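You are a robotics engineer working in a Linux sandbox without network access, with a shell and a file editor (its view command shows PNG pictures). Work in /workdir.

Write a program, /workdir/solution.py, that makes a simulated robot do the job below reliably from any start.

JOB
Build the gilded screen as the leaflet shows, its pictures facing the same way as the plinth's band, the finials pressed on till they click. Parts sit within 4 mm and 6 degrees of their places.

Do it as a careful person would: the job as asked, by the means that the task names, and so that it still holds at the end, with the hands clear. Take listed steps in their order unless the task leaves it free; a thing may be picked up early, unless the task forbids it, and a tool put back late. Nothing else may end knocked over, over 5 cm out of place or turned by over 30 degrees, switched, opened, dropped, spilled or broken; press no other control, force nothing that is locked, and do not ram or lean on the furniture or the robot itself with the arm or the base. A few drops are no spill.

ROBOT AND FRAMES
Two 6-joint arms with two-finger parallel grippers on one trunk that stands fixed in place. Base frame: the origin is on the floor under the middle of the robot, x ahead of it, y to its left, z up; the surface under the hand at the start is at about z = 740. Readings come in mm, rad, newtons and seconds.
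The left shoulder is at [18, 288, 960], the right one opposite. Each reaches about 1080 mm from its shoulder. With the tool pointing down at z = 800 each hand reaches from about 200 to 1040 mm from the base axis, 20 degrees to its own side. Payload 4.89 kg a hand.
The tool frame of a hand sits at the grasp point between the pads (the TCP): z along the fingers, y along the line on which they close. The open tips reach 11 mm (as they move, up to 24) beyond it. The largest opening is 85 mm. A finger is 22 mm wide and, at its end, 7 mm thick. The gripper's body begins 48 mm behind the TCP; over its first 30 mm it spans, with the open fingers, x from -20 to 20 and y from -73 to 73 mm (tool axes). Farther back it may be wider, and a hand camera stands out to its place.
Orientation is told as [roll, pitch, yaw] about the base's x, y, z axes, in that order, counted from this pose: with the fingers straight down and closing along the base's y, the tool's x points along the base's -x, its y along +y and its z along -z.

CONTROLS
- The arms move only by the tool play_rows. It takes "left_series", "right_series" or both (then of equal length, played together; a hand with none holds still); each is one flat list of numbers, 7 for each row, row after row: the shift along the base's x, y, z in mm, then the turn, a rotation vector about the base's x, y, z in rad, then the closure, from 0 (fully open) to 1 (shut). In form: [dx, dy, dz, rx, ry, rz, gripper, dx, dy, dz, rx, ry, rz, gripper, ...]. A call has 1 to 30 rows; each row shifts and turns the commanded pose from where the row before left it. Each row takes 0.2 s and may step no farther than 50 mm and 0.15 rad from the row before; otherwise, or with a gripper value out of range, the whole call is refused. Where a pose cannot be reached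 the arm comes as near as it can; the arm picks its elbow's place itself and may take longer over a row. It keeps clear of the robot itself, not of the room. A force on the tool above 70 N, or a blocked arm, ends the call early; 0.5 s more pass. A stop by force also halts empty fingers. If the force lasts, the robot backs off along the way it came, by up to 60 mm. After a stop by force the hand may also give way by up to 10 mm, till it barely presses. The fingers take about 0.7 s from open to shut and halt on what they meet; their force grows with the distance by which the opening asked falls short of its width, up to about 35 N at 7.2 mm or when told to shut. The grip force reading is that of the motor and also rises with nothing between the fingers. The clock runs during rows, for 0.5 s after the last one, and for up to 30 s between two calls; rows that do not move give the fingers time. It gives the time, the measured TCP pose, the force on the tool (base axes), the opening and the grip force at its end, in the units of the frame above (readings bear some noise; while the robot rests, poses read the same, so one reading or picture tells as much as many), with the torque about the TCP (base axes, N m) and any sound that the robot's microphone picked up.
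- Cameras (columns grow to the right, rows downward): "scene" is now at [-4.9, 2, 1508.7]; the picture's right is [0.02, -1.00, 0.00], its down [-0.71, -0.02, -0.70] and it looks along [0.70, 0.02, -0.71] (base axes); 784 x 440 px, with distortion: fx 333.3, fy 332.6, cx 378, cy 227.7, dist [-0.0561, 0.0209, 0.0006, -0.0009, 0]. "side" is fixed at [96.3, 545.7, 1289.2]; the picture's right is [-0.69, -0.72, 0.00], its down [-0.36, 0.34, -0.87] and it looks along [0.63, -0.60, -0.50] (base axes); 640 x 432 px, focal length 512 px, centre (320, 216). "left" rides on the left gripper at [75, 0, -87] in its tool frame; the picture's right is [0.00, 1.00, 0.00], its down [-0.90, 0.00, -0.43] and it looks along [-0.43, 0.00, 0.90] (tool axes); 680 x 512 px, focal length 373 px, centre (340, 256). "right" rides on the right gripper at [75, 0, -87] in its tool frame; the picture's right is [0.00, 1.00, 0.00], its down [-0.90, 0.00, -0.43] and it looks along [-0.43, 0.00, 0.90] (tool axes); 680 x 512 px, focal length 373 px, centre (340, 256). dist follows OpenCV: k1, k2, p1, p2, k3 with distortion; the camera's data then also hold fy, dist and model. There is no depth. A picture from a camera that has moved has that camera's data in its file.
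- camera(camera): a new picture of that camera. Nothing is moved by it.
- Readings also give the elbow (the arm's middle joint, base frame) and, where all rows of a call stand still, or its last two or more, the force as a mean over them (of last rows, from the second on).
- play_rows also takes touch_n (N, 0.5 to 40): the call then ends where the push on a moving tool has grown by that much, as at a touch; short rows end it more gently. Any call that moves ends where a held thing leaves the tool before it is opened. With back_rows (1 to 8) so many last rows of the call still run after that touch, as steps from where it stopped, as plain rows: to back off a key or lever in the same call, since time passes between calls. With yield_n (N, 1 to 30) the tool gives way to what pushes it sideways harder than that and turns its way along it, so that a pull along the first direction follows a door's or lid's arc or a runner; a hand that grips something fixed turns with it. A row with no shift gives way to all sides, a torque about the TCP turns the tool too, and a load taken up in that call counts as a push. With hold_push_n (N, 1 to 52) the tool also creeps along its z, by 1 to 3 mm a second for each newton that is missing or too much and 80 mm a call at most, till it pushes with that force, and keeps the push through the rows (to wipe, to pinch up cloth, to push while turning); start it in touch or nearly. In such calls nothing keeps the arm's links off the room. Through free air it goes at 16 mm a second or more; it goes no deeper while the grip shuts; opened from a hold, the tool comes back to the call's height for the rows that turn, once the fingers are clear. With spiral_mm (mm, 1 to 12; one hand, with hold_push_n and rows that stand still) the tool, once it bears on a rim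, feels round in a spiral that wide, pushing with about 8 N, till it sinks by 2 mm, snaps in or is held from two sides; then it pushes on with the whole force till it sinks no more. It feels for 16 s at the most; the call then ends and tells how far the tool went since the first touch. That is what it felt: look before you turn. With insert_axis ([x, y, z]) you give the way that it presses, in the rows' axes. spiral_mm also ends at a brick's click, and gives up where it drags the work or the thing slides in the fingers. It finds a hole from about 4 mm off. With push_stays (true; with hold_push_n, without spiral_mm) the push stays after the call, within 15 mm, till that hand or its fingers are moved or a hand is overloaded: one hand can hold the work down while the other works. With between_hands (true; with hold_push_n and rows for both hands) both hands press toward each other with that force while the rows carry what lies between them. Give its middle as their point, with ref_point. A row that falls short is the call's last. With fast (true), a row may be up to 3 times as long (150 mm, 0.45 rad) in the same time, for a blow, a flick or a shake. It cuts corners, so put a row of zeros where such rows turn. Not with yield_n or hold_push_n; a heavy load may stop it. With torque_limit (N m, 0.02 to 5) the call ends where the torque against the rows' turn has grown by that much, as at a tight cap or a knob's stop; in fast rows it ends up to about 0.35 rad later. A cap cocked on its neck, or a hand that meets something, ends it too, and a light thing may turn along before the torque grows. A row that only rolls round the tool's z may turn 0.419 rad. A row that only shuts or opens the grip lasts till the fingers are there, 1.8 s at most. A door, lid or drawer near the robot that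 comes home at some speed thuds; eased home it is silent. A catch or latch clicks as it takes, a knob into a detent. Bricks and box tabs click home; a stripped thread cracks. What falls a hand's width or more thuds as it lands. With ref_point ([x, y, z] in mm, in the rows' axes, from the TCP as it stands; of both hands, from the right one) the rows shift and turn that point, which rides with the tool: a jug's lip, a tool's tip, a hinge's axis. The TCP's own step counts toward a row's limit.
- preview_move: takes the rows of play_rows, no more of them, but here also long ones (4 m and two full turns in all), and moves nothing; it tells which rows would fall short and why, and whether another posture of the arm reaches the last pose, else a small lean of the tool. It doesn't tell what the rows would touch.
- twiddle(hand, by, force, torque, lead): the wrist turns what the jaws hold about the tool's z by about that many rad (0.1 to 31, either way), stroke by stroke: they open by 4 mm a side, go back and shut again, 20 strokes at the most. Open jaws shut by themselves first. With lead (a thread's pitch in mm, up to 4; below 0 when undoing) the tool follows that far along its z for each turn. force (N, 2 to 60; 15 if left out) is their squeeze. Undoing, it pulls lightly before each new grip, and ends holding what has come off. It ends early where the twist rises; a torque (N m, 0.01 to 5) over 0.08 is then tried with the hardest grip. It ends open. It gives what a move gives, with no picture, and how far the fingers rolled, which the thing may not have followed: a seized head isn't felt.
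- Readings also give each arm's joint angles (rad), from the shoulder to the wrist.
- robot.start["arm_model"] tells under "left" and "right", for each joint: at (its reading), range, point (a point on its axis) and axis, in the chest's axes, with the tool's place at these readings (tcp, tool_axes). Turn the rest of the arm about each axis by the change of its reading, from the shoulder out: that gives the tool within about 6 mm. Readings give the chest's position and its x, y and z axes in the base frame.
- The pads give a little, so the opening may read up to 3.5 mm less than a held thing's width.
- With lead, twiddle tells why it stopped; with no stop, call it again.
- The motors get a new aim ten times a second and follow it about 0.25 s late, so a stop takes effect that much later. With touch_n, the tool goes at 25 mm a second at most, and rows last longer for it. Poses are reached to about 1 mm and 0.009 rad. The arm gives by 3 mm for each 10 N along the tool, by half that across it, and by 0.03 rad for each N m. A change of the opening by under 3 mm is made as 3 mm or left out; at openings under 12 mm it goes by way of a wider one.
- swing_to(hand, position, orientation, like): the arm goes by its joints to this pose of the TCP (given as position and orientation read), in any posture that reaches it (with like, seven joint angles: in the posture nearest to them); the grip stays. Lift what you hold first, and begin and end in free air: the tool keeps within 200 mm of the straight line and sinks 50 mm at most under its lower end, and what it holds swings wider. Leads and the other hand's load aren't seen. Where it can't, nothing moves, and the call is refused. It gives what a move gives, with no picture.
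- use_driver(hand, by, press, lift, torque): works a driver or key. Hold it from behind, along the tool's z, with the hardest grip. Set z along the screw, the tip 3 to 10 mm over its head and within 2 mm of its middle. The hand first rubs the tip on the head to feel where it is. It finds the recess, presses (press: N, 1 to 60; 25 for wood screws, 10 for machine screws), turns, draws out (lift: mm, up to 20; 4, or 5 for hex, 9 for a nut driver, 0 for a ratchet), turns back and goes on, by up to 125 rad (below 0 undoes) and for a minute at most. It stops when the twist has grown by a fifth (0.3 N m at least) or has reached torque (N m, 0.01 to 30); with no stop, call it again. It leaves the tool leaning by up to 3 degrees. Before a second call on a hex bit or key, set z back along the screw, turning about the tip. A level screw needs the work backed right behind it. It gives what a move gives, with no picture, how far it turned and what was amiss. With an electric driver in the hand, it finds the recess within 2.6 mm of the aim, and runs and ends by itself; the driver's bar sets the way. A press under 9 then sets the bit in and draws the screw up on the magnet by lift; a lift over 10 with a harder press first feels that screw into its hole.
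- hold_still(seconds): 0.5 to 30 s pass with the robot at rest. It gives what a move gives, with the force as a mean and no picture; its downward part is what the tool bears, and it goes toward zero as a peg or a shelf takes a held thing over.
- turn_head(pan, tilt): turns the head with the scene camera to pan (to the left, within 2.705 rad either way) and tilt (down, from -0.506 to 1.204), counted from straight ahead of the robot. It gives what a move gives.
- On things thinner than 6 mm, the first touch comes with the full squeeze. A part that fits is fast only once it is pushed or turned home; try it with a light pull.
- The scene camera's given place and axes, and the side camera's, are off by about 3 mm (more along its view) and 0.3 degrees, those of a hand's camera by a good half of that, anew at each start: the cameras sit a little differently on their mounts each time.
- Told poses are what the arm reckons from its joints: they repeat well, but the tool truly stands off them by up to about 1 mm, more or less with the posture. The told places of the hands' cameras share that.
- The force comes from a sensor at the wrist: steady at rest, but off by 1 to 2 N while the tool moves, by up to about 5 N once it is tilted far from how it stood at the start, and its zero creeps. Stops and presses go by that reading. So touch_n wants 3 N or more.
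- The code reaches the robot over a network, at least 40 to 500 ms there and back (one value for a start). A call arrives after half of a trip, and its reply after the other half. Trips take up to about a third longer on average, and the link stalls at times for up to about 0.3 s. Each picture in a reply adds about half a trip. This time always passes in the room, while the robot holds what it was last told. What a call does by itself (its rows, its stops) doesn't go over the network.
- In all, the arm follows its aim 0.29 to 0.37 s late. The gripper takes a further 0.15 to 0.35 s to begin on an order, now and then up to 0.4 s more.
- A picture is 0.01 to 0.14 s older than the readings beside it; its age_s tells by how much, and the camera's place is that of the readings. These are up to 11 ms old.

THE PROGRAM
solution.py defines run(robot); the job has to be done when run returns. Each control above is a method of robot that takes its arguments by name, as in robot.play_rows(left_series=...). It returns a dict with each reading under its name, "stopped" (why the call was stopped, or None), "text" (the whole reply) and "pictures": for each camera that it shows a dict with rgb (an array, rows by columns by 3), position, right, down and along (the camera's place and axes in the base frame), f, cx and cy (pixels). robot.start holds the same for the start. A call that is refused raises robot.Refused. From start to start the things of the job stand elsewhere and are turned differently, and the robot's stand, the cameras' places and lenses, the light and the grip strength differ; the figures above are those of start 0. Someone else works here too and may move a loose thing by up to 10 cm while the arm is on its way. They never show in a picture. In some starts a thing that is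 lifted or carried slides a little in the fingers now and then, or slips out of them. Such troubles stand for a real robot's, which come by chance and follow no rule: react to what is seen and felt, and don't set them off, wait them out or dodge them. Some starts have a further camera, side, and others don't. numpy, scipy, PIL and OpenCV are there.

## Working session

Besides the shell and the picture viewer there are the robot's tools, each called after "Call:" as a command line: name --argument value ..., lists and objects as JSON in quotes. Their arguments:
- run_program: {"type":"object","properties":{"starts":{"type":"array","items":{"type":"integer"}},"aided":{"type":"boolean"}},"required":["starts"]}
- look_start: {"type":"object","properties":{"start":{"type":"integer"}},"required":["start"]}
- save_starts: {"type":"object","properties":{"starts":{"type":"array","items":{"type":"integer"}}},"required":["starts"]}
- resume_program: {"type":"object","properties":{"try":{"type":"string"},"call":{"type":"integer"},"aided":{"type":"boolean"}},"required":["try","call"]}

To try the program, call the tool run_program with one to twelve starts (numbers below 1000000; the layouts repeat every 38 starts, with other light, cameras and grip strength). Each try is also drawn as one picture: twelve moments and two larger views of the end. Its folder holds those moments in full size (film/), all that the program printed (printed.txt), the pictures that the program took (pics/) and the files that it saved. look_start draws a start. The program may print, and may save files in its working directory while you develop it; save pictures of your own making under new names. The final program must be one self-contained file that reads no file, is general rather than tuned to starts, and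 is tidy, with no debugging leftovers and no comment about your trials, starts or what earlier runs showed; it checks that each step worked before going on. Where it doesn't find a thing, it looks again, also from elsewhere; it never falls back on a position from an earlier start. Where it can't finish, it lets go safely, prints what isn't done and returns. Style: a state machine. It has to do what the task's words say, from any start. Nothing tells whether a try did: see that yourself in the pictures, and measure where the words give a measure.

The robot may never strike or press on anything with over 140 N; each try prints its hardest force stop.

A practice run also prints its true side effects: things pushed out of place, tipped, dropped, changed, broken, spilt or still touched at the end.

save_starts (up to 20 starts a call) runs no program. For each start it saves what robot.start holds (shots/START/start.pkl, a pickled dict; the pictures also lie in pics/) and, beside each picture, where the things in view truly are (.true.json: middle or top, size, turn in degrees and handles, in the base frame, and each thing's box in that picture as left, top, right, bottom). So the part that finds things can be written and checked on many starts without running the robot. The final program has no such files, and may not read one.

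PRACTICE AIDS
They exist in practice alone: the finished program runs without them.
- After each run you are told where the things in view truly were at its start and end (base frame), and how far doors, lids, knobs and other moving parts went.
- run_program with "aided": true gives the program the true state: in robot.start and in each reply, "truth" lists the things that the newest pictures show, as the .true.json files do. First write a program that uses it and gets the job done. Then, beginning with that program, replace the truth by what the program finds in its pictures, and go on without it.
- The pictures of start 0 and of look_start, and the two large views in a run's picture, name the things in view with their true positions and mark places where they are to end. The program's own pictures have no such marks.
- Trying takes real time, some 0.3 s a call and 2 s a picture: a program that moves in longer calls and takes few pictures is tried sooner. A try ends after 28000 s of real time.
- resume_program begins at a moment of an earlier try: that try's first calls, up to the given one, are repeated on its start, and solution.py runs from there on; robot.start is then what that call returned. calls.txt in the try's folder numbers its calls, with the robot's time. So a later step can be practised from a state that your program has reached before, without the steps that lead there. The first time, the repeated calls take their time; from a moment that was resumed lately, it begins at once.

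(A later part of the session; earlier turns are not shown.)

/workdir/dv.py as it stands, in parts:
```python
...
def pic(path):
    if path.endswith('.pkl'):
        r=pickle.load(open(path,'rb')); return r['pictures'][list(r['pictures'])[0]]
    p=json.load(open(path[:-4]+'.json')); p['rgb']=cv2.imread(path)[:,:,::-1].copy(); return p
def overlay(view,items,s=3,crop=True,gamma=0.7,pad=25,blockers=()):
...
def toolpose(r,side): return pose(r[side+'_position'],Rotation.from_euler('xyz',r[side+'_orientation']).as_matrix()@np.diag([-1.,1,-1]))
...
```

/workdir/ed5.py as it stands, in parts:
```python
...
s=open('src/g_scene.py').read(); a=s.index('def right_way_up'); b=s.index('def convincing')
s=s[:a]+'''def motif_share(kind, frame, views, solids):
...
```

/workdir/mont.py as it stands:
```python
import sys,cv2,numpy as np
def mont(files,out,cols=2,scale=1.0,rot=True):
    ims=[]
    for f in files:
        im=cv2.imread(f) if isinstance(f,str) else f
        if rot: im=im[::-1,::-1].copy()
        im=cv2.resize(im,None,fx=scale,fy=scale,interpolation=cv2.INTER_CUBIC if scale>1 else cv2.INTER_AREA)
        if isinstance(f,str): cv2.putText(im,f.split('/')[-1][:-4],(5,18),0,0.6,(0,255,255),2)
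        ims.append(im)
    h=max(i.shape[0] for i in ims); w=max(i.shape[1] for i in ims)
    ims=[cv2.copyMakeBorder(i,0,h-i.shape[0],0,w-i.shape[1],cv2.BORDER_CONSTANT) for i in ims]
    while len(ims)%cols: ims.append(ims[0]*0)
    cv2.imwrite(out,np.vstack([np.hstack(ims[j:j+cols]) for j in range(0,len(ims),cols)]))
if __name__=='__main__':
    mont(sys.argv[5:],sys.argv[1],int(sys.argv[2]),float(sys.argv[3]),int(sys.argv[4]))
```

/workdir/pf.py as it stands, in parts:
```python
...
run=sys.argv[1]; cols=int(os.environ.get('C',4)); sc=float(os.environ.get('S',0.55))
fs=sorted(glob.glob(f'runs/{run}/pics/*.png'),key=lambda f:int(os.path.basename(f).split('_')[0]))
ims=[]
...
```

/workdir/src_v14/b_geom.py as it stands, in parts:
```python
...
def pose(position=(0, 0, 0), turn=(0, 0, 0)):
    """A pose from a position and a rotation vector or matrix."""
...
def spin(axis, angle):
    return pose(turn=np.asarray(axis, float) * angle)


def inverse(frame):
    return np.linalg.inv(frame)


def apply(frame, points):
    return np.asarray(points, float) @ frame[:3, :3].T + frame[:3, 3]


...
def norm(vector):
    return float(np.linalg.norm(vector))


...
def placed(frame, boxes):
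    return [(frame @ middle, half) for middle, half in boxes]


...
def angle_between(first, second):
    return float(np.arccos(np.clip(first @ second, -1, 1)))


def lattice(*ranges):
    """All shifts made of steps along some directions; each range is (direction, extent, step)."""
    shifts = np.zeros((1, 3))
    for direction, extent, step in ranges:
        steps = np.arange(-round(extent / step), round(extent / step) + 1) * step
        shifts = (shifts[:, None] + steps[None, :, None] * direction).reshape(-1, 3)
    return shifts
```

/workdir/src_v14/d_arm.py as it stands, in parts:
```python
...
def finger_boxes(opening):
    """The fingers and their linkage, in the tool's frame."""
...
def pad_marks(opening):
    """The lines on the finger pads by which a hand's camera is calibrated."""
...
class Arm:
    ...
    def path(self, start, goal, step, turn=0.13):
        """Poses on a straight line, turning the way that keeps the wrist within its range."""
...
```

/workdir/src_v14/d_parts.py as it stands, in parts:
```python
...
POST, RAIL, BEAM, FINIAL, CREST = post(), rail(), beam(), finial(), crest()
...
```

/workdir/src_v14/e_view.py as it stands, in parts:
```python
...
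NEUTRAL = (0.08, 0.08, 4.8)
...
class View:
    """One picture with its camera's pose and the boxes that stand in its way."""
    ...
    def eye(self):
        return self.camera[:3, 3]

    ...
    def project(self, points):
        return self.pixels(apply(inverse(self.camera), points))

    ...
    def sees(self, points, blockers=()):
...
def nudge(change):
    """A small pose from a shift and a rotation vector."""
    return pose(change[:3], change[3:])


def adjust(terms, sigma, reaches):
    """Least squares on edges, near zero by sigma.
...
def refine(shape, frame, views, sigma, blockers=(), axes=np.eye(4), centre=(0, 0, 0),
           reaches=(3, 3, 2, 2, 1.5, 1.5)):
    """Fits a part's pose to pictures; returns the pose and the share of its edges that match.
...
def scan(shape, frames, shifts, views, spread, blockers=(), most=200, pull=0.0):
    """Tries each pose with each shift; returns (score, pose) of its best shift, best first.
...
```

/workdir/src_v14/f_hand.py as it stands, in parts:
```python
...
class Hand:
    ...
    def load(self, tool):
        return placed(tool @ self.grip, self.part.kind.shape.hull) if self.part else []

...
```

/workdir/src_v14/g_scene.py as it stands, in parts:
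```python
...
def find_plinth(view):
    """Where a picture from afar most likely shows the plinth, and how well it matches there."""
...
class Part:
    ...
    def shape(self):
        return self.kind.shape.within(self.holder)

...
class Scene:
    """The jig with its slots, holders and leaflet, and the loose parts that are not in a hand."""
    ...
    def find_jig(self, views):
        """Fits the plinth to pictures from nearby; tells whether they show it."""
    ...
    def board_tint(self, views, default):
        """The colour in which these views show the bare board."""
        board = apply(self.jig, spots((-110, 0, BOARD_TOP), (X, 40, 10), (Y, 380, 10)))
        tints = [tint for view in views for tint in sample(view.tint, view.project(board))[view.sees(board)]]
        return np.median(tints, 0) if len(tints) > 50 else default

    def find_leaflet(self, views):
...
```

View /workdir/v/a.png

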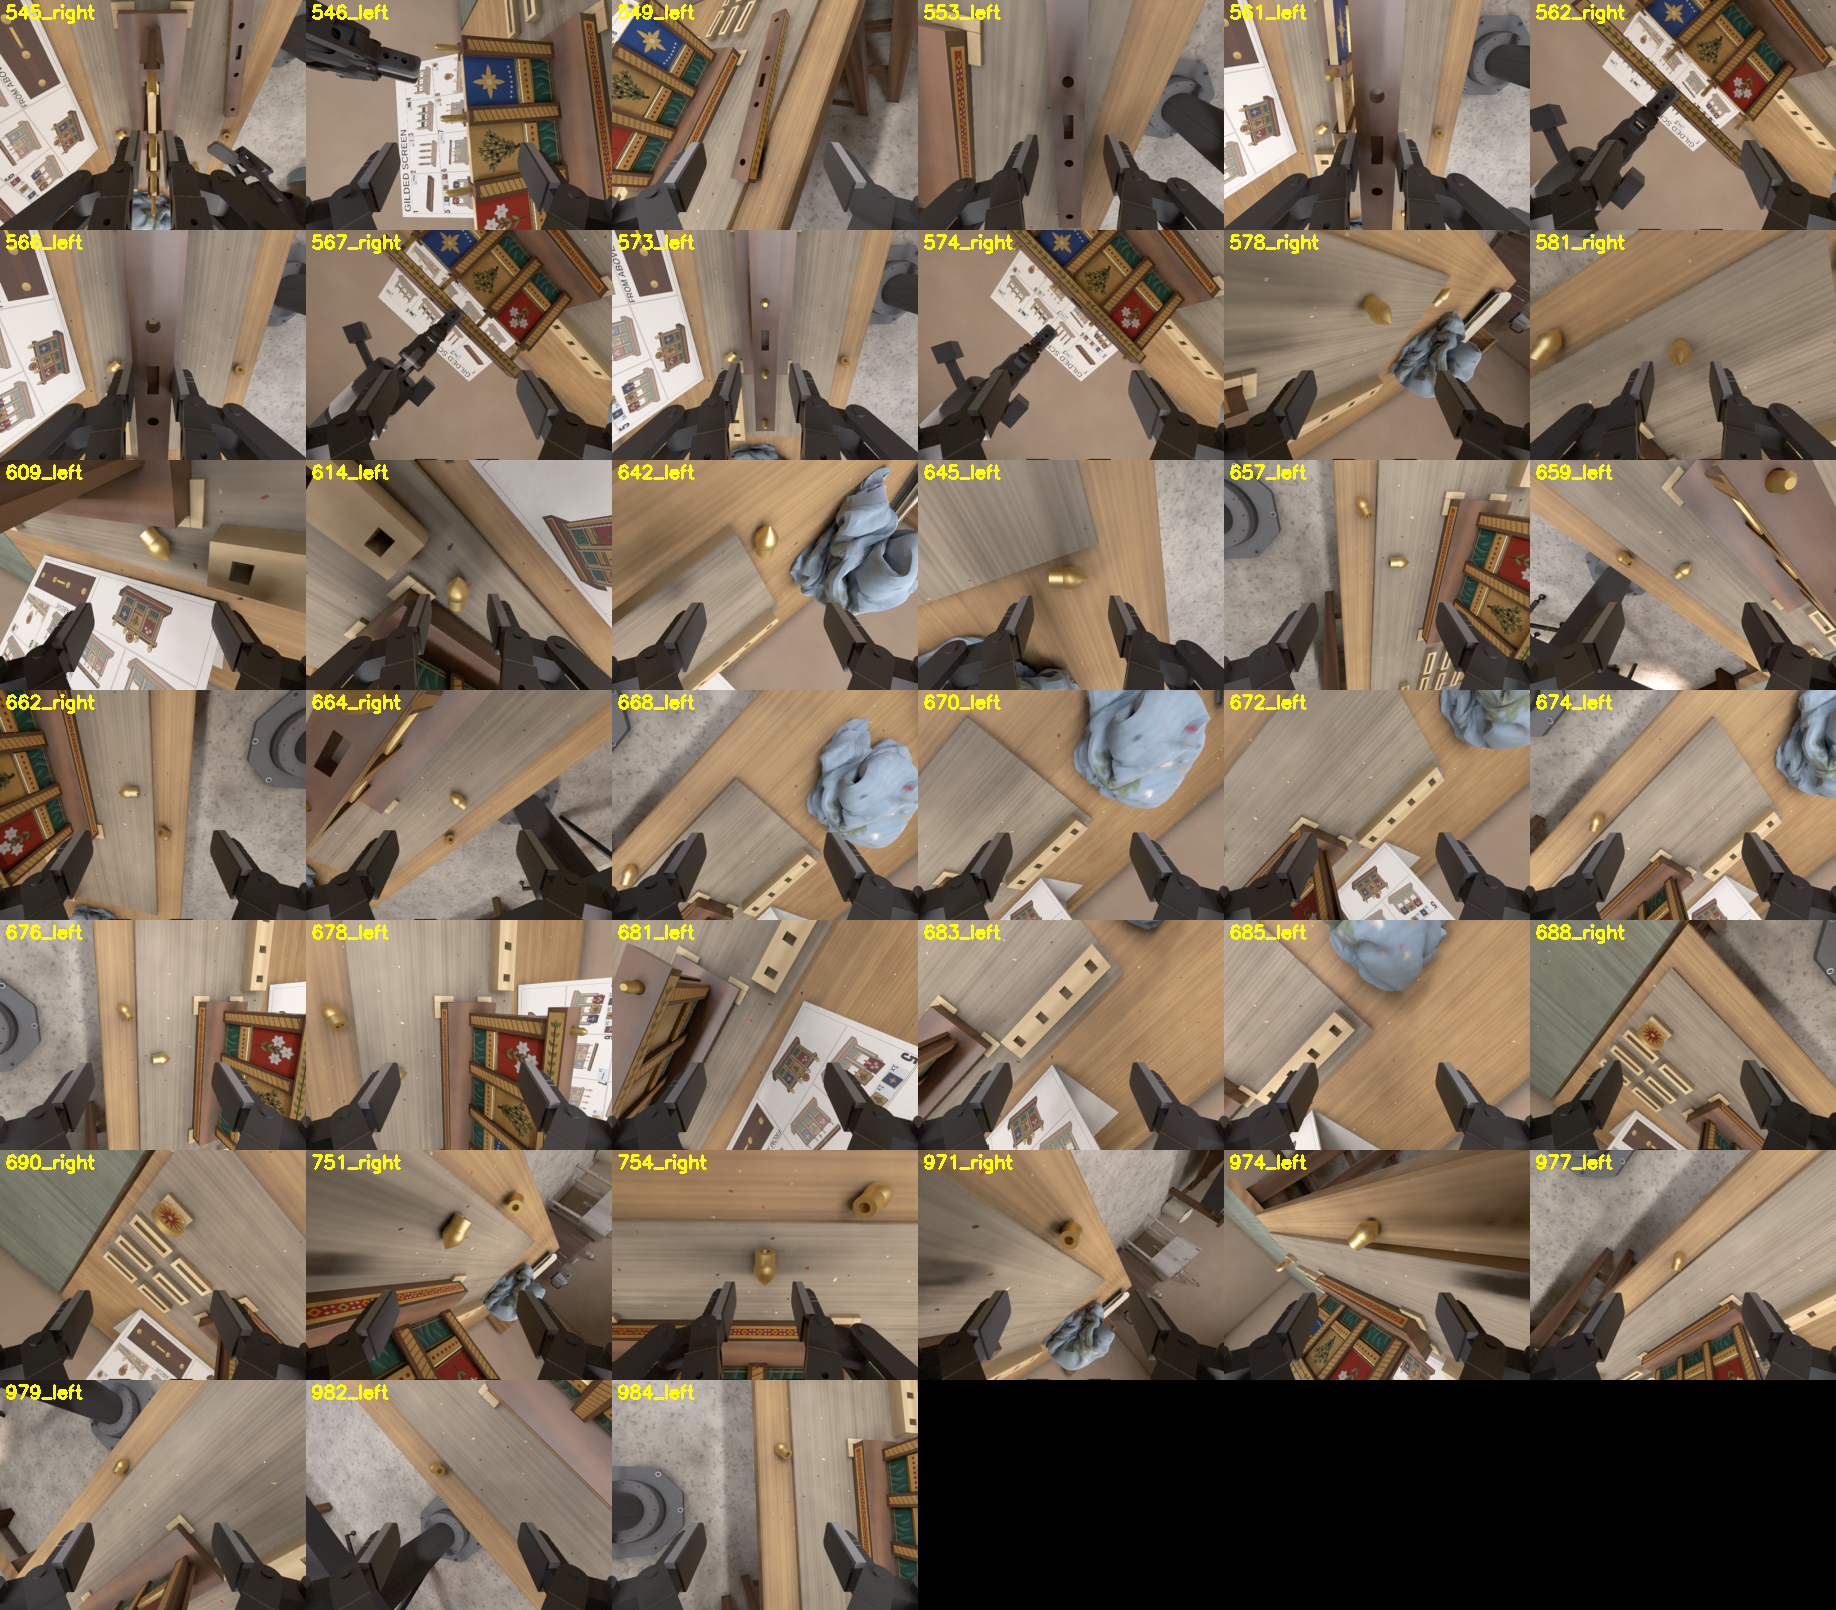

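```bash
cd /workdir && cat src/e_view.py && cat rp.py && ls runs | grep -E "start(7|45|83|121|159|197)$"
```

```text
# ------------------------------------------------------------------ pictures

BINS = 12
SPREADS = (0, 1, 2, 3, 5)
CONTRAST = np.float32([1.2, 1.2, 1.0])
NEUTRAL = (0.08, 0.08, 4.8)

# Each paint by its gold, red and light, counted from those of the bare board.
PAINTS = {
    'gilt': lambda gold, red, light: (gold > 0.16) & (red > -0.22) & (red < 0.45),
    'pale': lambda gold, red, light: (gold > 0.05) & (red > -0.12) & (red < 0.16),
    'shiny': lambda gold, red, light: ((gold > 0.16) | (gold > 0.04) & (light > 0.2)) & (abs(red) < 0.3),
    'dark': lambda gold, red, light: (gold < -0.05) & (gold > -0.3) & (red > -0.06) & (light < 0.2),
    'green': lambda gold, red, light: (gold > 0.15) & (red < -0.2),
    'ruby': lambda gold, red, light: red > 0.25,
    'red': lambda gold, red, light: (gold < -0.15) & (red > 0.45),
    'blue': lambda gold, red, light: (gold < -0.17) & (red < 0.02)}


def sample(image, pixels):
    """Reads an image between its pixels; the last axis of pixels holds column and row."""
    flat = pixels.reshape(-1, 2).astype(np.float32) - 0.5
    rows = len(flat) // 1024 + 1
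    grid = np.resize(flat, (rows, 1024, 2))
    values = cv2.remap(image, grid, None, cv2.INTER_LINEAR, borderMode=cv2.BORDER_REPLICATE)
    return values.reshape(rows * 1024, -1)[:len(flat)].reshape(pixels.shape[:-1] + image.shape[2:])


class View:
    """One picture with its camera's pose and the boxes that stand in its way."""

    def __init__(self, picture, correction=np.eye(4), fingers=(), blockers=(), neutral=NEUTRAL):
        axes = np.stack([picture[name] for name in ('right', 'down', 'along')], 1)
        self.told = pose(picture['position'], Rotation.from_matrix(axes).as_matrix())
        self.camera, self.doubt = self.told @ correction, np.array([2, 2, 2, 0.004, 0.004, 0.005])
        self.focal = np.float32([picture['f'], picture.get('fy', picture['f'])])
        self.centre = np.float32([picture['cx'], picture['cy']])
        self.distortion = picture.get('dist')
        self.blockers = list(blockers)
        rgb = picture['rgb'].astype(np.float32)
        self.size = np.array(rgb.shape[1::-1])
        light = np.log(cv2.GaussianBlur(rgb.mean(2), (0, 0), 0.7) + 25)
        red, green, blue = cv2.split(np.log(cv2.GaussianBlur(rgb, (0, 0), 1.0) + 10))
        self.tint = cv2.merge([green - blue - 0.9 * (red - green), red - green, light])
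        self.neutral = neutral
        self.strengths = {}
        self.fingers = self.depths(fingers)

    def depths(self, boxes):
        """For every second pixel: how deep in the picture the nearest of the boxes lies."""
        grid = np.stack(np.meshgrid(*(np.arange(1, size + 1, 2) for size in self.size)), -1)
        rays = np.dstack([(grid - self.centre) / self.focal, np.ones(grid.shape[:2])]).astype(np.float32)
        depth = np.full(grid.shape[:2], np.inf, np.float32)
        for middle, half in boxes:
            camera = (inverse(middle) @ self.camera).astype(np.float32)
            ray = rays @ camera[:3, :3].T + 1e-9
            low, high = (-half - camera[:3, 3]) / ray, (half - camera[:3, 3]) / ray
            enter, leave = np.minimum(low, high).max(2), np.maximum(low, high).min(2)
            depth = np.where((0 < enter) & (enter < leave), np.minimum(depth, np.float32(enter + 0.3)), depth)
        return depth

    @property
    def eye(self):
        return self.camera[:3, 3]

    def lens(self, right, down, along):
        """The column and row at which a point appears, from its place in the camera's frame."""
        scale = 1 / np.maximum(along, 1)
        if self.distortion is not None:
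            square = np.minimum((right ** 2 + down ** 2) * scale ** 2, 4)
            scale = scale * (1 + self.distortion[0] * square + self.distortion[1] * square ** 2)
        return right * scale * self.focal[0] + self.centre[0], down * scale * self.focal[1] + self.centre[1]

    def pixels(self, points):
        return np.stack(self.lens(*points.T), 1)

    def project(self, points):
        return self.pixels(apply(inverse(self.camera), points))

    def inside(self, pixels, border=4):
        return ((pixels > border) & (pixels < self.size - border)).all(-1)

    def sees(self, points, blockers=()):
        local = apply(inverse(self.camera), points)
        pixels = self.pixels(local)
        seen = (local[:, 2] > 20) & self.inside(pixels)
        columns, rows = pixels[seen].astype(int).T
        seen[seen] = local[seen, 2] < self.fingers[rows // 2, columns // 2]
        seen[seen] = ~hidden(self.eye, points[seen], self.blockers + list(blockers))
        return seen

    def shows(self, paint, points):
        """Which of the points appear in this paint."""
        return PAINTS[paint](*(sample(self.tint, self.project(points)) - self.neutral).T)

    def outline(self, shape, frame, blockers=(), every=1):
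        """The visible edge points of a part, in its own frame, and their normals in the picture."""
        edges = shape.outline(apply(inverse(frame), self.eye), every)
        edges = edges[self.sees(apply(frame, edges[:, :3]), blockers)]
        points = apply(frame, edges[:, :3])
        run = self.project(points + edges[:, 3:] @ frame[:3, :3].T) - self.project(points)
        length = np.linalg.norm(run, axis=1)
        keep = length * np.linalg.norm(points - self.eye, axis=1) > 0.2 * self.focal[0]
        return edges[keep, :3], (run[:, ::-1] * (1, -1))[keep] / length[keep, None]

    def strength(self, spread):
        """For each direction and pixel: how clearly an edge lies within spread pixels (0 to 255).

        A map for a wide spread has half as many rows and columns.
        """
        if spread not in self.strengths:
            dx = cv2.Sobel(self.tint * CONTRAST, cv2.CV_32F, 1, 0, scale=1 / 8)
            dy = cv2.Sobel(self.tint * CONTRAST, cv2.CV_32F, 0, 1, scale=1 / 8)
            xx, xy, yy = (cv2.GaussianBlur(v.sum(2), (0, 0), 0.6) for v in (dx * dx, dx * dy, dy * dy))
            maps = []
            for angle in np.arange(BINS) * np.pi / BINS:
                cos, sin = np.float32(np.cos(angle)), np.float32(np.sin(angle))
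                across = np.maximum(cos * cos * xx + 2 * cos * sin * xy + sin * sin * yy, 0)
                edge = np.maximum(np.sqrt(across) - 1.5 * np.sqrt(np.abs(xx + yy - across)), 0) ** 2
                edge = edge / (edge + 0.035 ** 2)
                if spread:
                    edge = cv2.GaussianBlur(cv2.dilate(edge, np.ones((2 * spread + 1,) * 2)),
                                            (0, 0), 0.6 * spread)
                if spread > 1:
                    edge = cv2.resize(edge, None, fx=0.5, fy=0.5, interpolation=cv2.INTER_AREA)
                maps.append(np.pad(np.uint8(255 * edge[1:-1, 1:-1]), 1))
            self.strengths[spread] = np.stack(maps)
        return self.strengths[spread]

    def score(self, points, normals, shifts, spread):
        """For each shift of some edge points: how many of them lie within spread mm of an edge."""
        if not len(points):
            return np.zeros(len(shifts))
        local = np.float32(apply(inverse(self.camera), points).T)
        pixels = spread * self.focal[0] / local[2].mean()
        strength = self.strength(min(SPREADS, key=lambda size: abs(size - pixels)))
        bins = np.round(np.arctan2(normals[:, 1], normals[:, 0]) * BINS / np.pi).astype(np.int32) % BINS
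        seen = self.lens(*(local[:, None] + np.float32(shifts @ self.camera[:3, :3]).T[..., None]))
        _, height, width = strength.shape
        columns, rows = (np.clip(place * np.float32(width / self.size[0]), 0, size - 1).astype(np.int32)
                         for place, size in zip(seen, (width, height)))
        return strength.take((bins * height + rows) * width + columns).sum(1, np.int32) / 255

    def nearest_edges(self, pixels, normals, reach):
        """Along each normal: the offset to the likeliest edge, and how clear it is (0 to 1)."""
        offsets = np.arange(-reach - 1.5, reach + 1.6, 0.5)
        spots = pixels[:, None] + offsets[None, :, None] * normals[:, None]
        along = (normals[:, ::-1] * (1, -1))[:, None]
        profile = sum(sample(self.tint, spots + side * along) for side in (-1, 0, 1)) * CONTRAST / 3
        slope = np.linalg.norm(profile[:, 4:] - profile[:, :-4], axis=2) / 2
        left, middle, right = slope[:, :-2], slope[:, 1:-1], slope[:, 2:]
        offsets = offsets[3:-3]
        clear = middle ** 2 / (middle ** 2 + 0.03 ** 2) * ((middle >= left) & (middle > right))
        best = (clear * np.exp(-0.5 * (offsets / reach) ** 2)).argmax(1)
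        rows = np.arange(len(best))
        bend = np.minimum((left - 2 * middle + right)[rows, best], -1e-6)
        fine = np.clip(0.25 * (left - right)[rows, best] / bend, -0.25, 0.25)
        return offsets[best] + fine, clear[rows, best]


def nudge(change):
    """A small pose from a shift and a rotation vector."""
    return pose(change[:3], change[3:])


def adjust(terms, sigma, reaches):
    """Least squares on edges, near zero by sigma.

    Each term is (view, shape, blockers, relative), where relative(unknowns) is the pose of the
    shape in the frame of the view's camera. Returns the unknowns and each term's matched and
    expected number of edge points.
    """
    sigma = np.asarray(sigma, float)
    unknowns = np.zeros(len(sigma))
    for reach in reaches:
        rows, misses, weights, matches = [], [], [], []
        for view, shape, blockers, relative in terms:
            frame = relative(unknowns)
            points, normals = view.outline(shape, view.camera @ frame, blockers)
            if not len(points):
                matches.append((0.0, 0))
                continue
            pixels = view.pixels(apply(frame, points))
            miss, clear = view.nearest_edges(pixels, normals, reach)
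            moved = [view.pixels(apply(relative(unknowns + step), points))
                     for step in np.diag(sigma * 1e-3)]
            rows.append(((np.array(moved) - pixels) * normals).sum(2).T * 1e3)
            misses.append(miss)
            weights.append(clear)
            matches.append((float((clear * np.exp(-0.5 * (miss / 0.8) ** 2)).sum()), len(points)))
        if rows:
            rows, misses, weights = np.vstack(rows), np.concatenate(misses), np.concatenate(weights)
            step = np.zeros(len(sigma))
            for _ in range(4):
                robust = weights / (1 + ((misses - rows @ step) / (0.4 * reach)) ** 2) ** 2 * 2 / reach
                normal = (rows.T * robust) @ rows + np.eye(len(sigma))
                step = np.linalg.solve(normal, (rows.T * robust) @ misses - unknowns / sigma)
            unknowns = unknowns + step * sigma
    return unknowns, np.array(matches)


def refine(shape, frame, views, sigma, blockers=(), axes=np.eye(4), centre=(0, 0, 0),
           reaches=(3, 3, 2, 2, 1.5, 1.5)):
    """Fits a part's pose to pictures; returns the pose and the share of its edges that match.

    sigma bounds the shifts along and turns about the given axes (the base's by default).
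    """
    pivot = pose(apply(frame, centre), axes[:3, :3])
    rest = inverse(pivot) @ frame
    terms = [(view, shape, in_sight(view.eye, pivot[:3, 3], shape.reach, blockers),
              lambda change, seen=inverse(view.camera) @ pivot: seen @ nudge(change) @ rest)
             for view in views]
    change, matches = adjust(terms, sigma, reaches)
    return pivot @ nudge(change) @ rest, matches[:, 0].sum() / (matches[:, 1].sum() + 5)


def scan(shape, frames, shifts, views, spread, blockers=(), most=200, pull=0.0):
    """Tries each pose with each shift; returns (score, pose) of its best shift, best first.

    Each mm of shift costs pull, which settles what the pictures leave open.
    """
    found, traced = [], None
    in_way = [in_sight(view.eye, frames[0][:3, 3], shape.reach, blockers) for view in views]
    for frame in frames:
        if traced is None or np.abs(frame - traced)[:3, :3].max() > 0.17:
            traced, outlines = frame, [view.outline(shape, frame, solids, 1 + len(shape.edges) // most)
                                       for view, solids in zip(views, in_way)]
        total = sum(view.score(apply(frame, points), normals, shifts, spread)
                    for view, (points, normals) in zip(views, outlines))
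        total = total / (5 + sum(len(points) for points, _ in outlines)) - pull * np.linalg.norm(shifts, axis=1)
        found.append((total.max(), shifted(frame, shifts[total.argmax()])))
    return sorted(found, key=lambda entry: -entry[0])
"""offline access to a recorded run"""
from dv import *
STOP_AT=99; RESUME=None
exec(compile(open('/workdir/src/z_dev.py').read(),'z_dev.py','exec'))
class Run:
    def __init__(s,name):
        s.dir=glob.glob(f'/workdir/runs/{name}*')[0] if not os.path.isdir(f'/workdir/runs/{name}') else f'/workdir/runs/{name}'
        s.R=pickle.load(open(s.dir+'/rec.pkl','rb')); s.rep=s.R['replies']
        files=[f for f in sorted(glob.glob(s.dir+'/pics/*.png'),key=lambda f:int(os.path.basename(f).split('_')[0])) if not os.path.basename(f).startswith('000_')]
        cams=[i+1 for i,(n,r) in enumerate(s.rep) if n=='camera']; s.files=dict(zip(cams,files[-len(cams):]))
    def reply(s,n):
        name,r=s.rep[n-1]; r=copy.deepcopy(r)
        if name=='camera':
            for p in r['pictures'].values(): p['rgb']=cv2.imread(s.files[n])[:,:,::-1].copy()
        return r
    def job(s,n):
        """the job with the newest snapshot before call n and the readings after call n-1"""
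        class Rob:
            start=dict(s.R['start']); Refused=ZeroDivisionError
            def __getattr__(r,name):
                def call(**k):
                    r.n+=1; assert s.rep[r.n-1][0]==name,(r.n,name,s.rep[r.n-1][0]); return s.reply(r.n)
                return call
        rob=Rob(); rob.n=n-1; j=Job(rob); ks=[k for k in s.R['snaps'] if k<n]
        if ks: restore(j,s.R['snaps'][max(ks)])
        for name,r in s.rep[:n-1]:
            if name!='refused': j.link.readings.update(r)
        return j
    def view(s,n):
        j=s.job(n); side=list(s.rep[n-1][1]['pictures'])[0]
        return j.hands[side=='right'].look() if side!='scene' else View(s.reply(n)['pictures']['scene'])
006_start7
015_start7
016_start7
020_start121
029_start121
029_start197
```

```bash
cd /workdir && cat > fo.py <<'E'
"""offline views of a final-build run: V=Fin(run); V.view(n)"""
from dv import *
class Fin:
    def __init__(s,run):
        s.dir=f'/workdir/runs/{run}/pics/'; s.corr={}
        s.files={int(os.path.basename(f).split('_')[0]):f for f in glob.glob(s.dir+'*.png')}
        st=pickle.load(open(sorted(glob.glob('/workdir/shots/*/start.pkl'))[0],'rb')); side='left'
        p=st['pictures'][side]; tool=toolpose(st,side); s.rel=inverse(View(p).told)@tool
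        for side in ('left','right'):
            f=min((n,f) for n,f in s.files.items() if n and f.endswith(side+'.png'))[1]
            view=View(pic(f)); tool=view.told@s.rel; pads=pad_marks(85)
            right, down, along = view.told[:3, :3].T
            found = scan(pads, [tool], lattice((right, 6, 0.5), (down, 6, 0.5), (along, 9, 1)), [view], 0.27)[0][1]
            rough = pose(view.told[:3, :3].T @ (tool[:3, 3] - found[:3, 3]))
            change, _ = adjust([(view, pads, (), lambda x: inverse(view.told @ rough @ nudge(x)) @ tool)],[3, 3, 3, 0.002, 0.002, 0.002], (3, 3, 2, 2, 1.5, 1.5))
            s.corr[side]=rough@nudge(change)
        s.neutral={'left':NEUTRAL,'right':NEUTRAL}
    def view(s,n,opening=85):
        f=s.files[n]; side=f.split('_')[-1][:-4]; p=pic(f)
        if side=='scene': return View(p)
        tool=View(p).told@s.rel
        return View(p,s.corr[side],placed(tool,finger_boxes(opening)),(),s.neutral[side])
    def scene(s):
        ns=sorted(s.files); sc=[n for n in ns if n and 'scene' in s.files[n]]
        jig,q=find_plinth(s.view(sc[0])); scene=Scene(jig); first=[n for n in ns if sc[0]<n<sc[1]]
        vs=[s.view(n) for n in first]; scene.find_jig(vs)
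        for side in s.neutral: s.neutral[side]=scene.board_tint([v for n,v in zip(first,vs) if side in s.files[n]],NEUTRAL)
        s.first=first; scene.find_leaflet(vs+[s.view(sc[1])]); return scene
E
cat > t.py <<'E'
from fo import *
F=Fin('039_start235'); sc=F.scene(); print(sc.jig[:3,3])
ns=[751,754,971,974,977,979,984,676,678,657]
vs=[F.view(n,40 if n==754 else 85) for n in ns]
# rough position from 971 pixel
v=vs[2]; px=np.array([(1070-918)/306*680,(1235-1150)/230*512]); d=v.camera[:3,:3]@np.r_[(px-v.centre)/v.focal,1]; p=v.eye+d*(751-v.eye[2])/d[2]; print(p)
res=[]
for tilt in (1.484,1.8,2.0,2.15,2.3):
    frames=[pose(p,yaw*Z)@spin(Y,tilt)@pose((0,0,-18)) for yaw in np.arange(24)*np.pi/12]
    f=scan(FINIAL.shape,frames,lattice((X,8,1),(Y,8,1),(Z,4,1)),vs[:4],1.2)[0][1]
    f,q=refine(FINIAL.shape,f,vs,[2,2,2,.2,.2,.2],centre=(0,0,18))
    print(tilt,q,angle_between(f[:3,2],Z),apply(f,(0,0,18)), apply(f,FINIAL.shape.points)[:,2].min()); res.append((q,f))
f=max(res,key=lambda r:r[0])[1]
for v in vs:
    g,q=refine(FINIAL.shape,f,[v],[2,2,2,.1,.1,.1],centre=(0,0,18)); print(round(q,2),round(angle_between(g[:3,2],Z),2),round(np.arctan2(g[1,2],g[0,2]),2))
mont([cv2.resize(overlay(v,[(FINIAL.shape,f)],5,pad=12),(380,380)) for v in vs],'v/a.png',5,1,0)
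E
OMP_NUM_THREADS=1 python t.py
```

```text
[714.30707198 -43.85229777 782.25875887]
[526.17941373  93.28201686 751.        ]
1.484 0.2477409346042339 1.4629468145113909 [524.68342918  85.25028019 752.07527193] 741.261210299753
1.8 0.26599374253997277 1.8251275708165255 [522.75598588  94.4203554  751.25411821] 740.6612565309619
2.0 0.4246470811164678 2.182356463801705 [522.7011344   91.96793326 752.20716013] 741.3570645167496
2.15 0.4538643955086365 2.2260135013018743 [522.44617946  91.44169056 751.36509155] 740.3528209429052
2.3 0.4548805468624588 2.2394034000782956 [522.55227506  91.36925685 751.13119022] 740.03069092654
0.66 2.18 2.0
0.48 2.21 2.1
0.52 2.25 2.07
0.69 2.27 2.04
0.76 2.16 2.04
0.72 2.23 2.05
0.78 2.19 2.02
0.71 2.19 2.02
0.78 2.18 2.02
0.72 2.18 2.02
```

View /workdir/v/a.png

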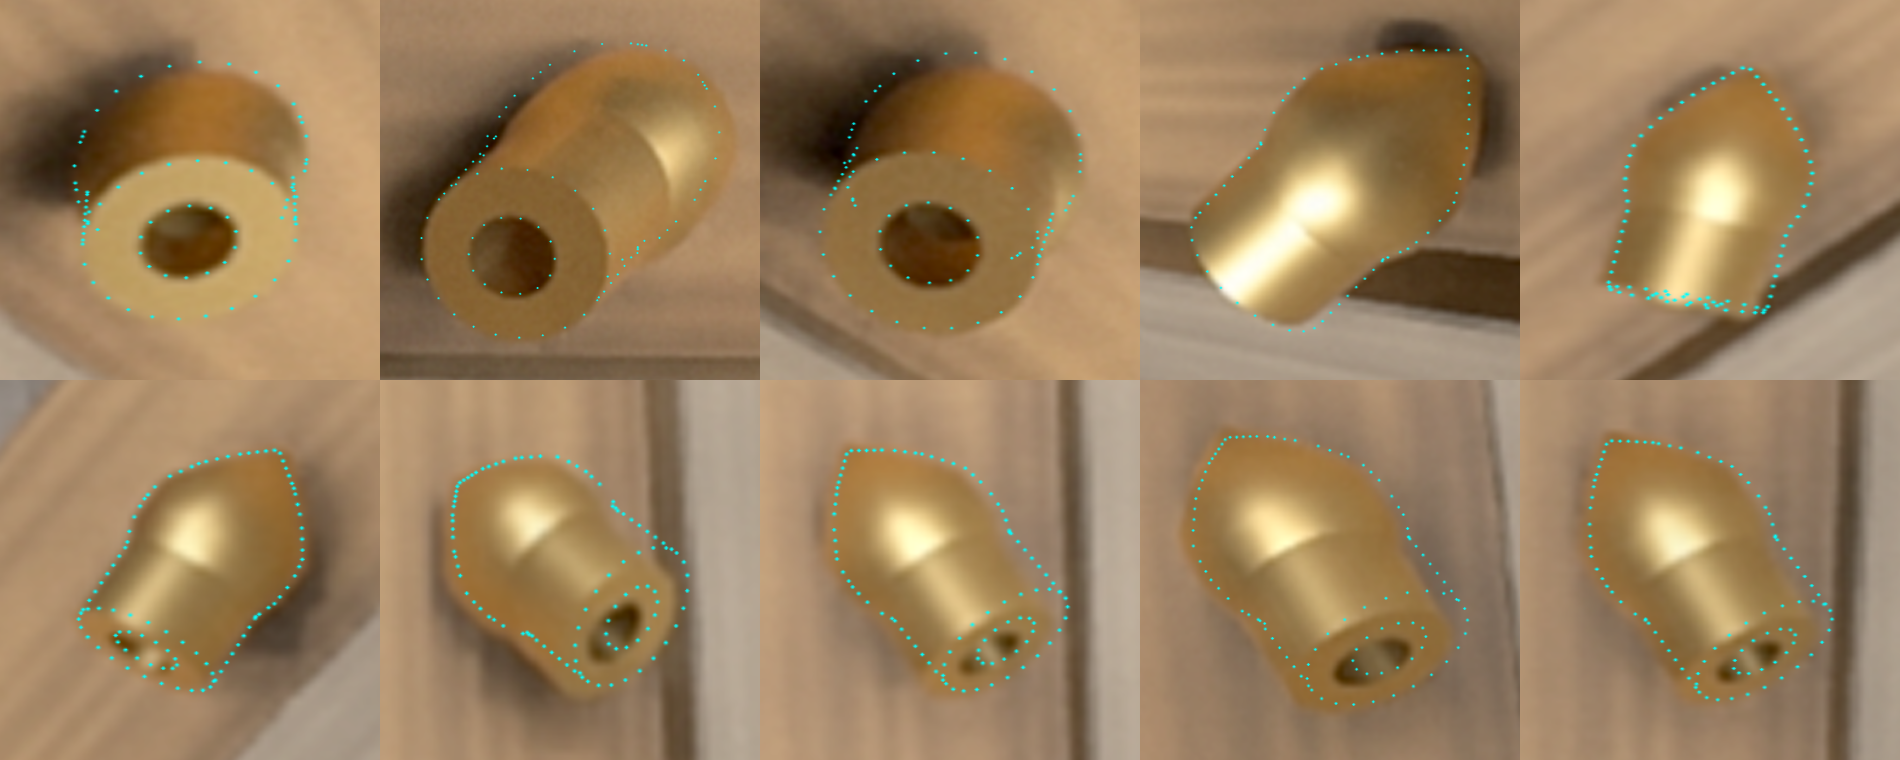

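```bash
cd /workdir && cat > t.py <<'E'
from fo import *
ims=[]
P=np.array([522.5,91.4,751])
for run in ('006_start7','016_start7','020_start121','029_start121','029_start197','039_start235'):
    fs=sorted([f for f in glob.glob(f'runs/{run}/pics/*.png') if 'scene' not in f and 'side' not in f],key=lambda f:int(os.path.basename(f).split('_')[0]))[:24]
    c=[]
    for f in fs:
        v=View(pic(f))
        px=v.project(P[None])[0]
        if v.sees(P[None])[0] and 60<px[0]<620 and 50<px[1]<300: c.append((norm(v.eye-P),f,px))
    for d,f,px in sorted(c,key=lambda c:c[0])[:2]:
        im=cv2.imread(f); x,y=px.astype(int); im=cv2.resize(im[max(y-60,0):y+60,max(x-60,0):x+60],(300,300),interpolation=cv2.INTER_CUBIC); cv2.putText(im,run,(5,18),0,0.6,(0,255,255),2); ims.append(im)
mont(ims,'v/a.png',6,1,0)
E
OMP_NUM_THREADS=1 python t.py; grep -n "FINIAL" src/[a-y]*.py; grep -i "finial" runs/029_start197/log.txt | head -20 | cut -c1-250
```

```text
src/d_parts.py:96:        if self is FINIAL:
src/d_parts.py:110:        return self is FINIAL and abs(frame[2, 2]) < 0.7
src/d_parts.py:119:            return unit(cross(Z, frame[:3, 2])) * (FINIAL_LEAN - angle_between(frame[:3, 2], Z))
src/d_parts.py:135:        rocking = 0.06 if self is FINIAL else 0.01
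src/d_parts.py:140:        points = [(0, 0, 0), (0, 0, 35)] if self is FINIAL else corners(self.shape.hull)
src/d_parts.py:146:FINIAL_LEAN = 1.484
src/d_parts.py:233:                [Rest(spin(Y, FINIAL_LEAN), 9, 'gilt', (0, 0, 15)), Rest(UPRIGHT, 0, 'gilt', (0, 0, 15))],
src/d_parts.py:256:POST, RAIL, BEAM, FINIAL, CREST = post(), rail(), beam(), finial(), crest()
src/d_parts.py:262:KINDS = [POST, GREEN, LILY, STAR, OLIVE, CREST, BEAM, RAIL, FINIAL]
src/d_parts.py:280:    finials = [Slot(FINIAL, y, 148, [anchor]) for y, anchor in zip(POST_YS, posts)]
src/f_hand.py:219:        if self.part.kind is FINIAL:
src/g_scene.py:135:    if norm(tilt) < (0.5 if kind is FINIAL else 0.2):
src/h_plan.py:147:        if not starts or self.kind is FINIAL:
src/j_job.py:343:        if hand.tool[2, 3] > low + (6 if kind is FINIAL else 4.5):
src/j_job.py:345:        return State.SNAP if kind is FINIAL else State.RELEASE
src/j_job.py:356:        self.hand.let_go(self.plan.legs[0].grasp.width, slid + (5 if self.plan.slot.kind is FINIAL else 2))
src/j_job.py:375:        return self.plan.slot.kind is not FINIAL or self.link.clicked() or self.presses > 0
src/j_job.py:420:        for force in (25, 40) if part.kind is FINIAL else (14,):
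src/j_job.py:429:            plans = [plan for slot, plan in self.finished.items() if slot.kind in (FINIAL, CREST)]
src/j_job.py:430:            self.suspects = [plan for plan in plans if plan.slot.kind is FINIAL and self.link.popped]
  search finial False [([-135.0, 419.0, -32.0], 0.77), ([-127.0, 254.0, -14.0], 0.64), ([79.0, 116.0, -21.0], 0.52)] 8s
  search finial False [([-135.0, 419.0, -32.0], 0.77), ([-127.0, 254.0, -14.0], 0.64), ([79.0, 116.0, -21.0], 0.52)] 3s
  follow finial True q 0.73 [-1.6 0.2 0.5 0.3 0.0 -0.0]
  follow finial True q 0.56 [0.4 -0.7 -0.8 -0.0 0.0 -11.0]
  follow finial True q 0.66 [-2.2 -1.3 1.2 -2.4 0.0 0.2]
  search finial False [([-135.0, 420.0, -32.0], 0.73), ([-126.0, 253.0, -16.0], 0.56), ([80.0, 116.0, -20.0], 0.66), ([-190.0, 130.0, -30.0], 0.65)] 3s
  plan finial -123.0 cost 1.36 sink 0 from [-125.5 254.8 -16.1] [('right', 20.8, 42.8, [0.0, 0.0, 33.3], [0.0, 0.0, -1.0])]
  follow finial True q 0.71 [-1.3 1.6 -1.5 0.0 0.0 0.0]
  follow finial True q 0.52 [-0.4 -0.9 0.2 -0.0 -0.0 0.0]
  plan finial -41.0 cost 5.46 sink 0 from [81.7 115.0 -19.6] [('left', 20.8, 42.8, [-17.4, 0.0, 22.7], [0.97, -0.0, -0.26])]
  follow finial True q 0.76 [-0.3 0.7 -0.2 1.6 -0.0 -0.1]
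  follow finial True q 0.65 [2.2 -0.5 1.1 -0.3 0.0 0.0]
  plan finial 41.0 cost 4.22 sink 0 from [-133.7 420.2 -31.5] [('left', 35, 57, [-17.0, -7.0, 17.5], [1.0, 0.0, 0.0])]
  follow finial True q 0.74 [-1.3 -2.8 -1.1 -0.3 -0.0 0.0]
  follow finial True q 0.6 [3.3 2.0 -0.0 -0.7 0.0 0.1]
  PRINT Looking for the finial again.
  follow finial True q 0.72 [-4.0 -2.0 2.3 -2.5 12.7 -1.3]
  search finial False [([-190.0, 134.0, -30.0], 0.72), ([-131.0, 47.0, -22.0], 0.62)] 2s
  plan finial 41.0 cost 3.59 sink 0 from [-131.3 46.8 -22.1] [('right', 20.8, 42.8, [-17.0, 0.0, 20.5], [1.0, -0.0, 0.0])]
  follow finial True q 0.7 [-1.9 -1.0 -1.8 -0.7 -0.0 0.1]
```

View /workdir/v/a.png

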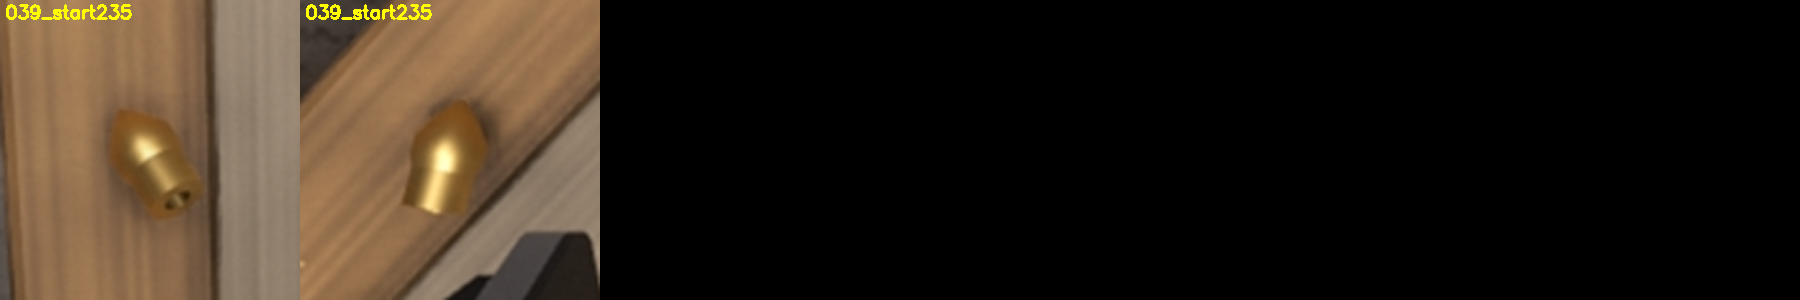

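```bash
cd /workdir && grep -i "finial\|TROUBLE\|PRINT" runs/029_start197/log.txt | sed -n 20,60p | cut -c1-250; echo; grep -i "finial\|TROUBLE\|PRINT" runs/029_start121/log.txt | cut -c1-250; python - <<'E'
import pickle,numpy as np
for r in ('029_start197','029_start121'):
    R=pickle.load(open(f'runs/{r}/rec.pkl','rb'))
    k=sorted(R['snaps'])
    for n in (k[0],k[-4]):
        print(r,n,[(p[1][:3,3].round().tolist(),round(float(np.arccos(p[1][2,2])),2)) for p in R['snaps'][n]['parts'] if p[0]=='finial'])
E
df -h /workdir | tail -1; ls runs/*/pics -d | wc -l
```

```text
  follow finial True q 0.7 [-1.9 -1.0 -1.8 -0.7 -0.0 0.1]
  follow finial True q 0.68 [0.7 1.1 -0.0 -0.0 -0.0 0.0]
  plan finial 123.0 cost 5.22 sink 0 from [-192.8 134.1 -30.2] [('left', 20.8, 29.8, [-17.0, 0.0, 15.5], [1.0, -0.0, 0.0])]
  follow finial True q 0.76 [-0.1 0.9 -2.0 -0.7 0.6 -0.5]
  follow finial True q 0.67 [0.5 -1.3 0.6 1.1 -1.0 0.8]
  TROUBLE the fingers met something beside the finial
  PRINT While trying to take the part and lift it: the fingers met something beside the finial.
  plan finial 123.0 cost 5.71 sink 0 from [-191.7 133.1 -29.6] [('right', 20.8, 29.8, [-17.0, 0.0, 15.5], [1.0, -0.0, 0.0])]
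  follow finial True q 0.76 [-0.9 4.0 1.1 -0.6 0.6 -0.4]
  follow finial True q 0.7 [0.7 -1.3 0.3 0.6 -0.6 0.4]
  TROUBLE the fingers met something beside the finial
  PRINT While trying to take the part and lift it: the fingers met something beside the finial.
  plan finial 123.0 cost 10.39 sink 0 from [-194.7 133.1 -30.2] [('left', 20.8, 25.8, [-17.8, 0.0, 13.0], [1.0, -0.0, 0.0])]
  follow finial True q 0.76 [-0.4 -1.1 -1.9 -0.8 0.7 -0.6]
  follow finial True q 0.7 [0.4 -1.4 0.7 0.6 -0.6 0.4]
  TROUBLE the fingers met something beside the finial
  PRINT While trying to take the part and lift it: the fingers met something beside the finial.
  plan finial 123.0 cost 7.24 sink 0 from [-192.0 133.2 -29.5] [('right', 20.8, 29.8, [-17.0, 0.0, 20.0], [0.97, -0.0, -0.26])]
  follow finial True q 0.75 [-0.7 3.4 0.9 -0.8 0.5 -0.5]
  follow finial True q 0.61 [0.5 -1.3 0.4 -0.3 -0.4 -0.2]
  TROUBLE the fingers met something beside the finial
  PRINT While trying to take the part and lift it: the fingers met something beside the finial.
  plan finial 123.0 cost 11.67 sink 0 from [-194.6 133.2 -30.1] [('right', 20.8, 25.8, [-17.8, 0.0, 13.0], [1.0, -0.0, 0.0])]
  follow finial True q 0.75 [-0.6 2.2 -1.1 0.8 0.2 0.6]
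  follow finial True q 0.69 [0.7 -2.1 1.2 -0.6 0.1 -0.4]
  TROUBLE the finial did not go in
  PRINT While trying to feel for the mouth of the slot: the finial did not go in.
  PRINT Looking for the finial again.
  search finial False [([-127.0, 39.0, -22.0], 0.62)] 2s
  plan finial 123.0 cost 3.61 sink 0 from [-126.8 39.2 -21.7] [('left', 20.8, 42.8, [-17.0, 0.0, 20.5], [1.0, -0.0, 0.0])]
  follow finial True q 0.67 [-1.7 0.8 -0.6 -1.2 -0.0 0.1]
  follow finial True q 0.67 [0.2 -1.3 0.4 -0.3 -0.0 0.0]
  PRINT The screen is built.

  search finial False [([-132.0, 420.0, -32.0], 0.77), ([80.0, 116.0, -20.0], 0.66), ([-124.0, 255.0, -15.0], 0.57)] 10s
  search finial False [([-132.0, 420.0, -32.0], 0.77), ([80.0, 116.0, -20.0], 0.66), ([-124.0, 255.0, -15.0], 0.57)] 4s
  follow finial True q 0.79 [2.1 -0.9 -0.4 -0.1 0.0 0.0]
  follow finial True q 0.74 [-0.8 -0.5 -0.3 -0.9 -0.0 0.1]
  follow finial True q 0.57 [0.1 0.4 0.4 -0.0 0.0 45.0]
  search finial False [([-132.0, 421.0, -34.0], 0.79), ([79.0, 116.0, -20.0], 0.74), ([-125.0, 255.0, -15.0], 0.57), ([-189.0, 132.0, -33.0], 0.55)] 3s
  plan finial -123.0 cost 1.36 sink 0 from [-124.5 254.2 -15.2] [('right', 20.8, 42.8, [0.0, 0.0, 33.3], [0.0, 0.0, -1.0])]
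  follow finial True q 0.79 [-0.6 0.1 -1.2 -0.0 0.0 0.0]
  follow finial True q 0.56 [0.4 -0.4 -0.2 -0.0 -0.0 45.0]
  plan finial -41.0 cost 5.76 sink 0 from [80.2 115.1 -19.9] [('left', 20.8, 42.8, [-17.4, 0.0, 22.7], [0.97, -0.0, -0.26])]
  follow finial True q 0.77 [-0.5 -0.3 1.1 -0.3 -0.0 0.0]
  follow finial True q 0.69 [-1.2 2.1 0.3 1.8 0.0 -0.2]
  plan finial 41.0 cost 4.22 sink 0 from [-127.9 420.8 -34.4] [('left', 35, 57, [-17.0, -7.0, 17.5], [1.0, 0.0, 0.0])]
  follow finial True q 0.76 [-3.4 1.6 1.9 -0.5 -0.0 0.0]
  follow finial True q 0.69 [0.6 -2.7 -1.9 0.7 0.0 -0.1]
  PRINT Looking for the finial again.
  follow finial False q 0.43 [0.0 0.0 0.0 -0.0 -0.0 -0.0]
  search finial False [([-134.0, 48.0, -20.0], 0.73)] 4s
  search finial False [([-134.0, 48.0, -20.0], 0.73)] 2s
  follow finial True q 0.74 [0.1 -0.3 -0.0 -0.3 -0.0 0.0]
  search finial False [([-134.0, 48.0, -20.0], 0.74)] 4s
  search finial False [([-134.0, 48.0, -20.0], 0.74)] 3s
  follow finial True q 0.7 [-0.6 0.2 0.6 0.3 0.0 -0.0]
  search finial False [([-134.0, 48.0, -20.0], 0.7), ([-189.0, 132.0, -33.0], 0.54)] 4s
  plan finial 41.0 cost 3.59 sink 0 from [-134.2 47.8 -20.1] [('right', 20.8, 42.8, [-17.0, 0.0, 20.5], [1.0, -0.0, 0.0])]
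  follow finial True q 0.78 [-0.5 -1.0 -0.9 0.1 -0.0 -0.0]
  follow finial True q 0.72 [0.4 0.8 -0.0 -0.1 -0.0 0.0]
  plan finial 123.0 cost 4.3 sink 0 from [-189.4 133.4 -32.9] [('left', 35, 57, [-17.0, 7.0, 17.5], [1.0, 0.0, 0.0])]
  follow finial True q 0.75 [-13.6 -1.7 7.6 -2.8 40.7 -0.8]
  plan finial 123.0 cost 6.87 sink 0 from [-189.9 137.5 -27.8] [('right', 20.8, 25.8, [-17.0, 0.0, 15.5], [1.0, -0.0, 0.0])]
  follow finial True q 0.81 [2.3 2.6 -1.8 -0.1 -0.3 -0.1]
  follow finial True q 0.71 [0.9 -2.0 0.5 0.5 -0.8 0.4]
  plan finial 123.0 cost 7.43 sink 0 from [-189.0 134.7 -29.4] [('left', 20.8, 42.8, [-17.2, 4.6, 13.0], [0.97, -0.26, 0.0])]
  follow finial True q 0.67 [-1.7 -0.3 -0.2 -0.6 1.4 -0.4]
  follow finial True q 0.63 [-0.2 -0.6 2.2 -1.2 -0.2 -0.8]
  PRINT The screen is built.
029_start197 88 [([594.0, 371.0, 751.0], 1.48), ([590.0, 210.0, 754.0], 0.0), ([785.0, 62.0, 762.0], 1.48), ([530.0, 76.0, 758.0], 1.96)]
029_start197 678 [([529.0, 79.0, 761.0], 2.18)]
029_start121 88 [([594.0, 372.0, 747.0], 1.48), ([783.0, 61.0, 761.0], 1.48), ([588.0, 210.0, 754.0], 0.0), ([530.0, 75.0, 749.0], 1.48)]
029_start121 701 [([529.0, 81.0, 763.0], 2.19)]
/dev/vda        252G  7.4G   74G  10% /
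54
```

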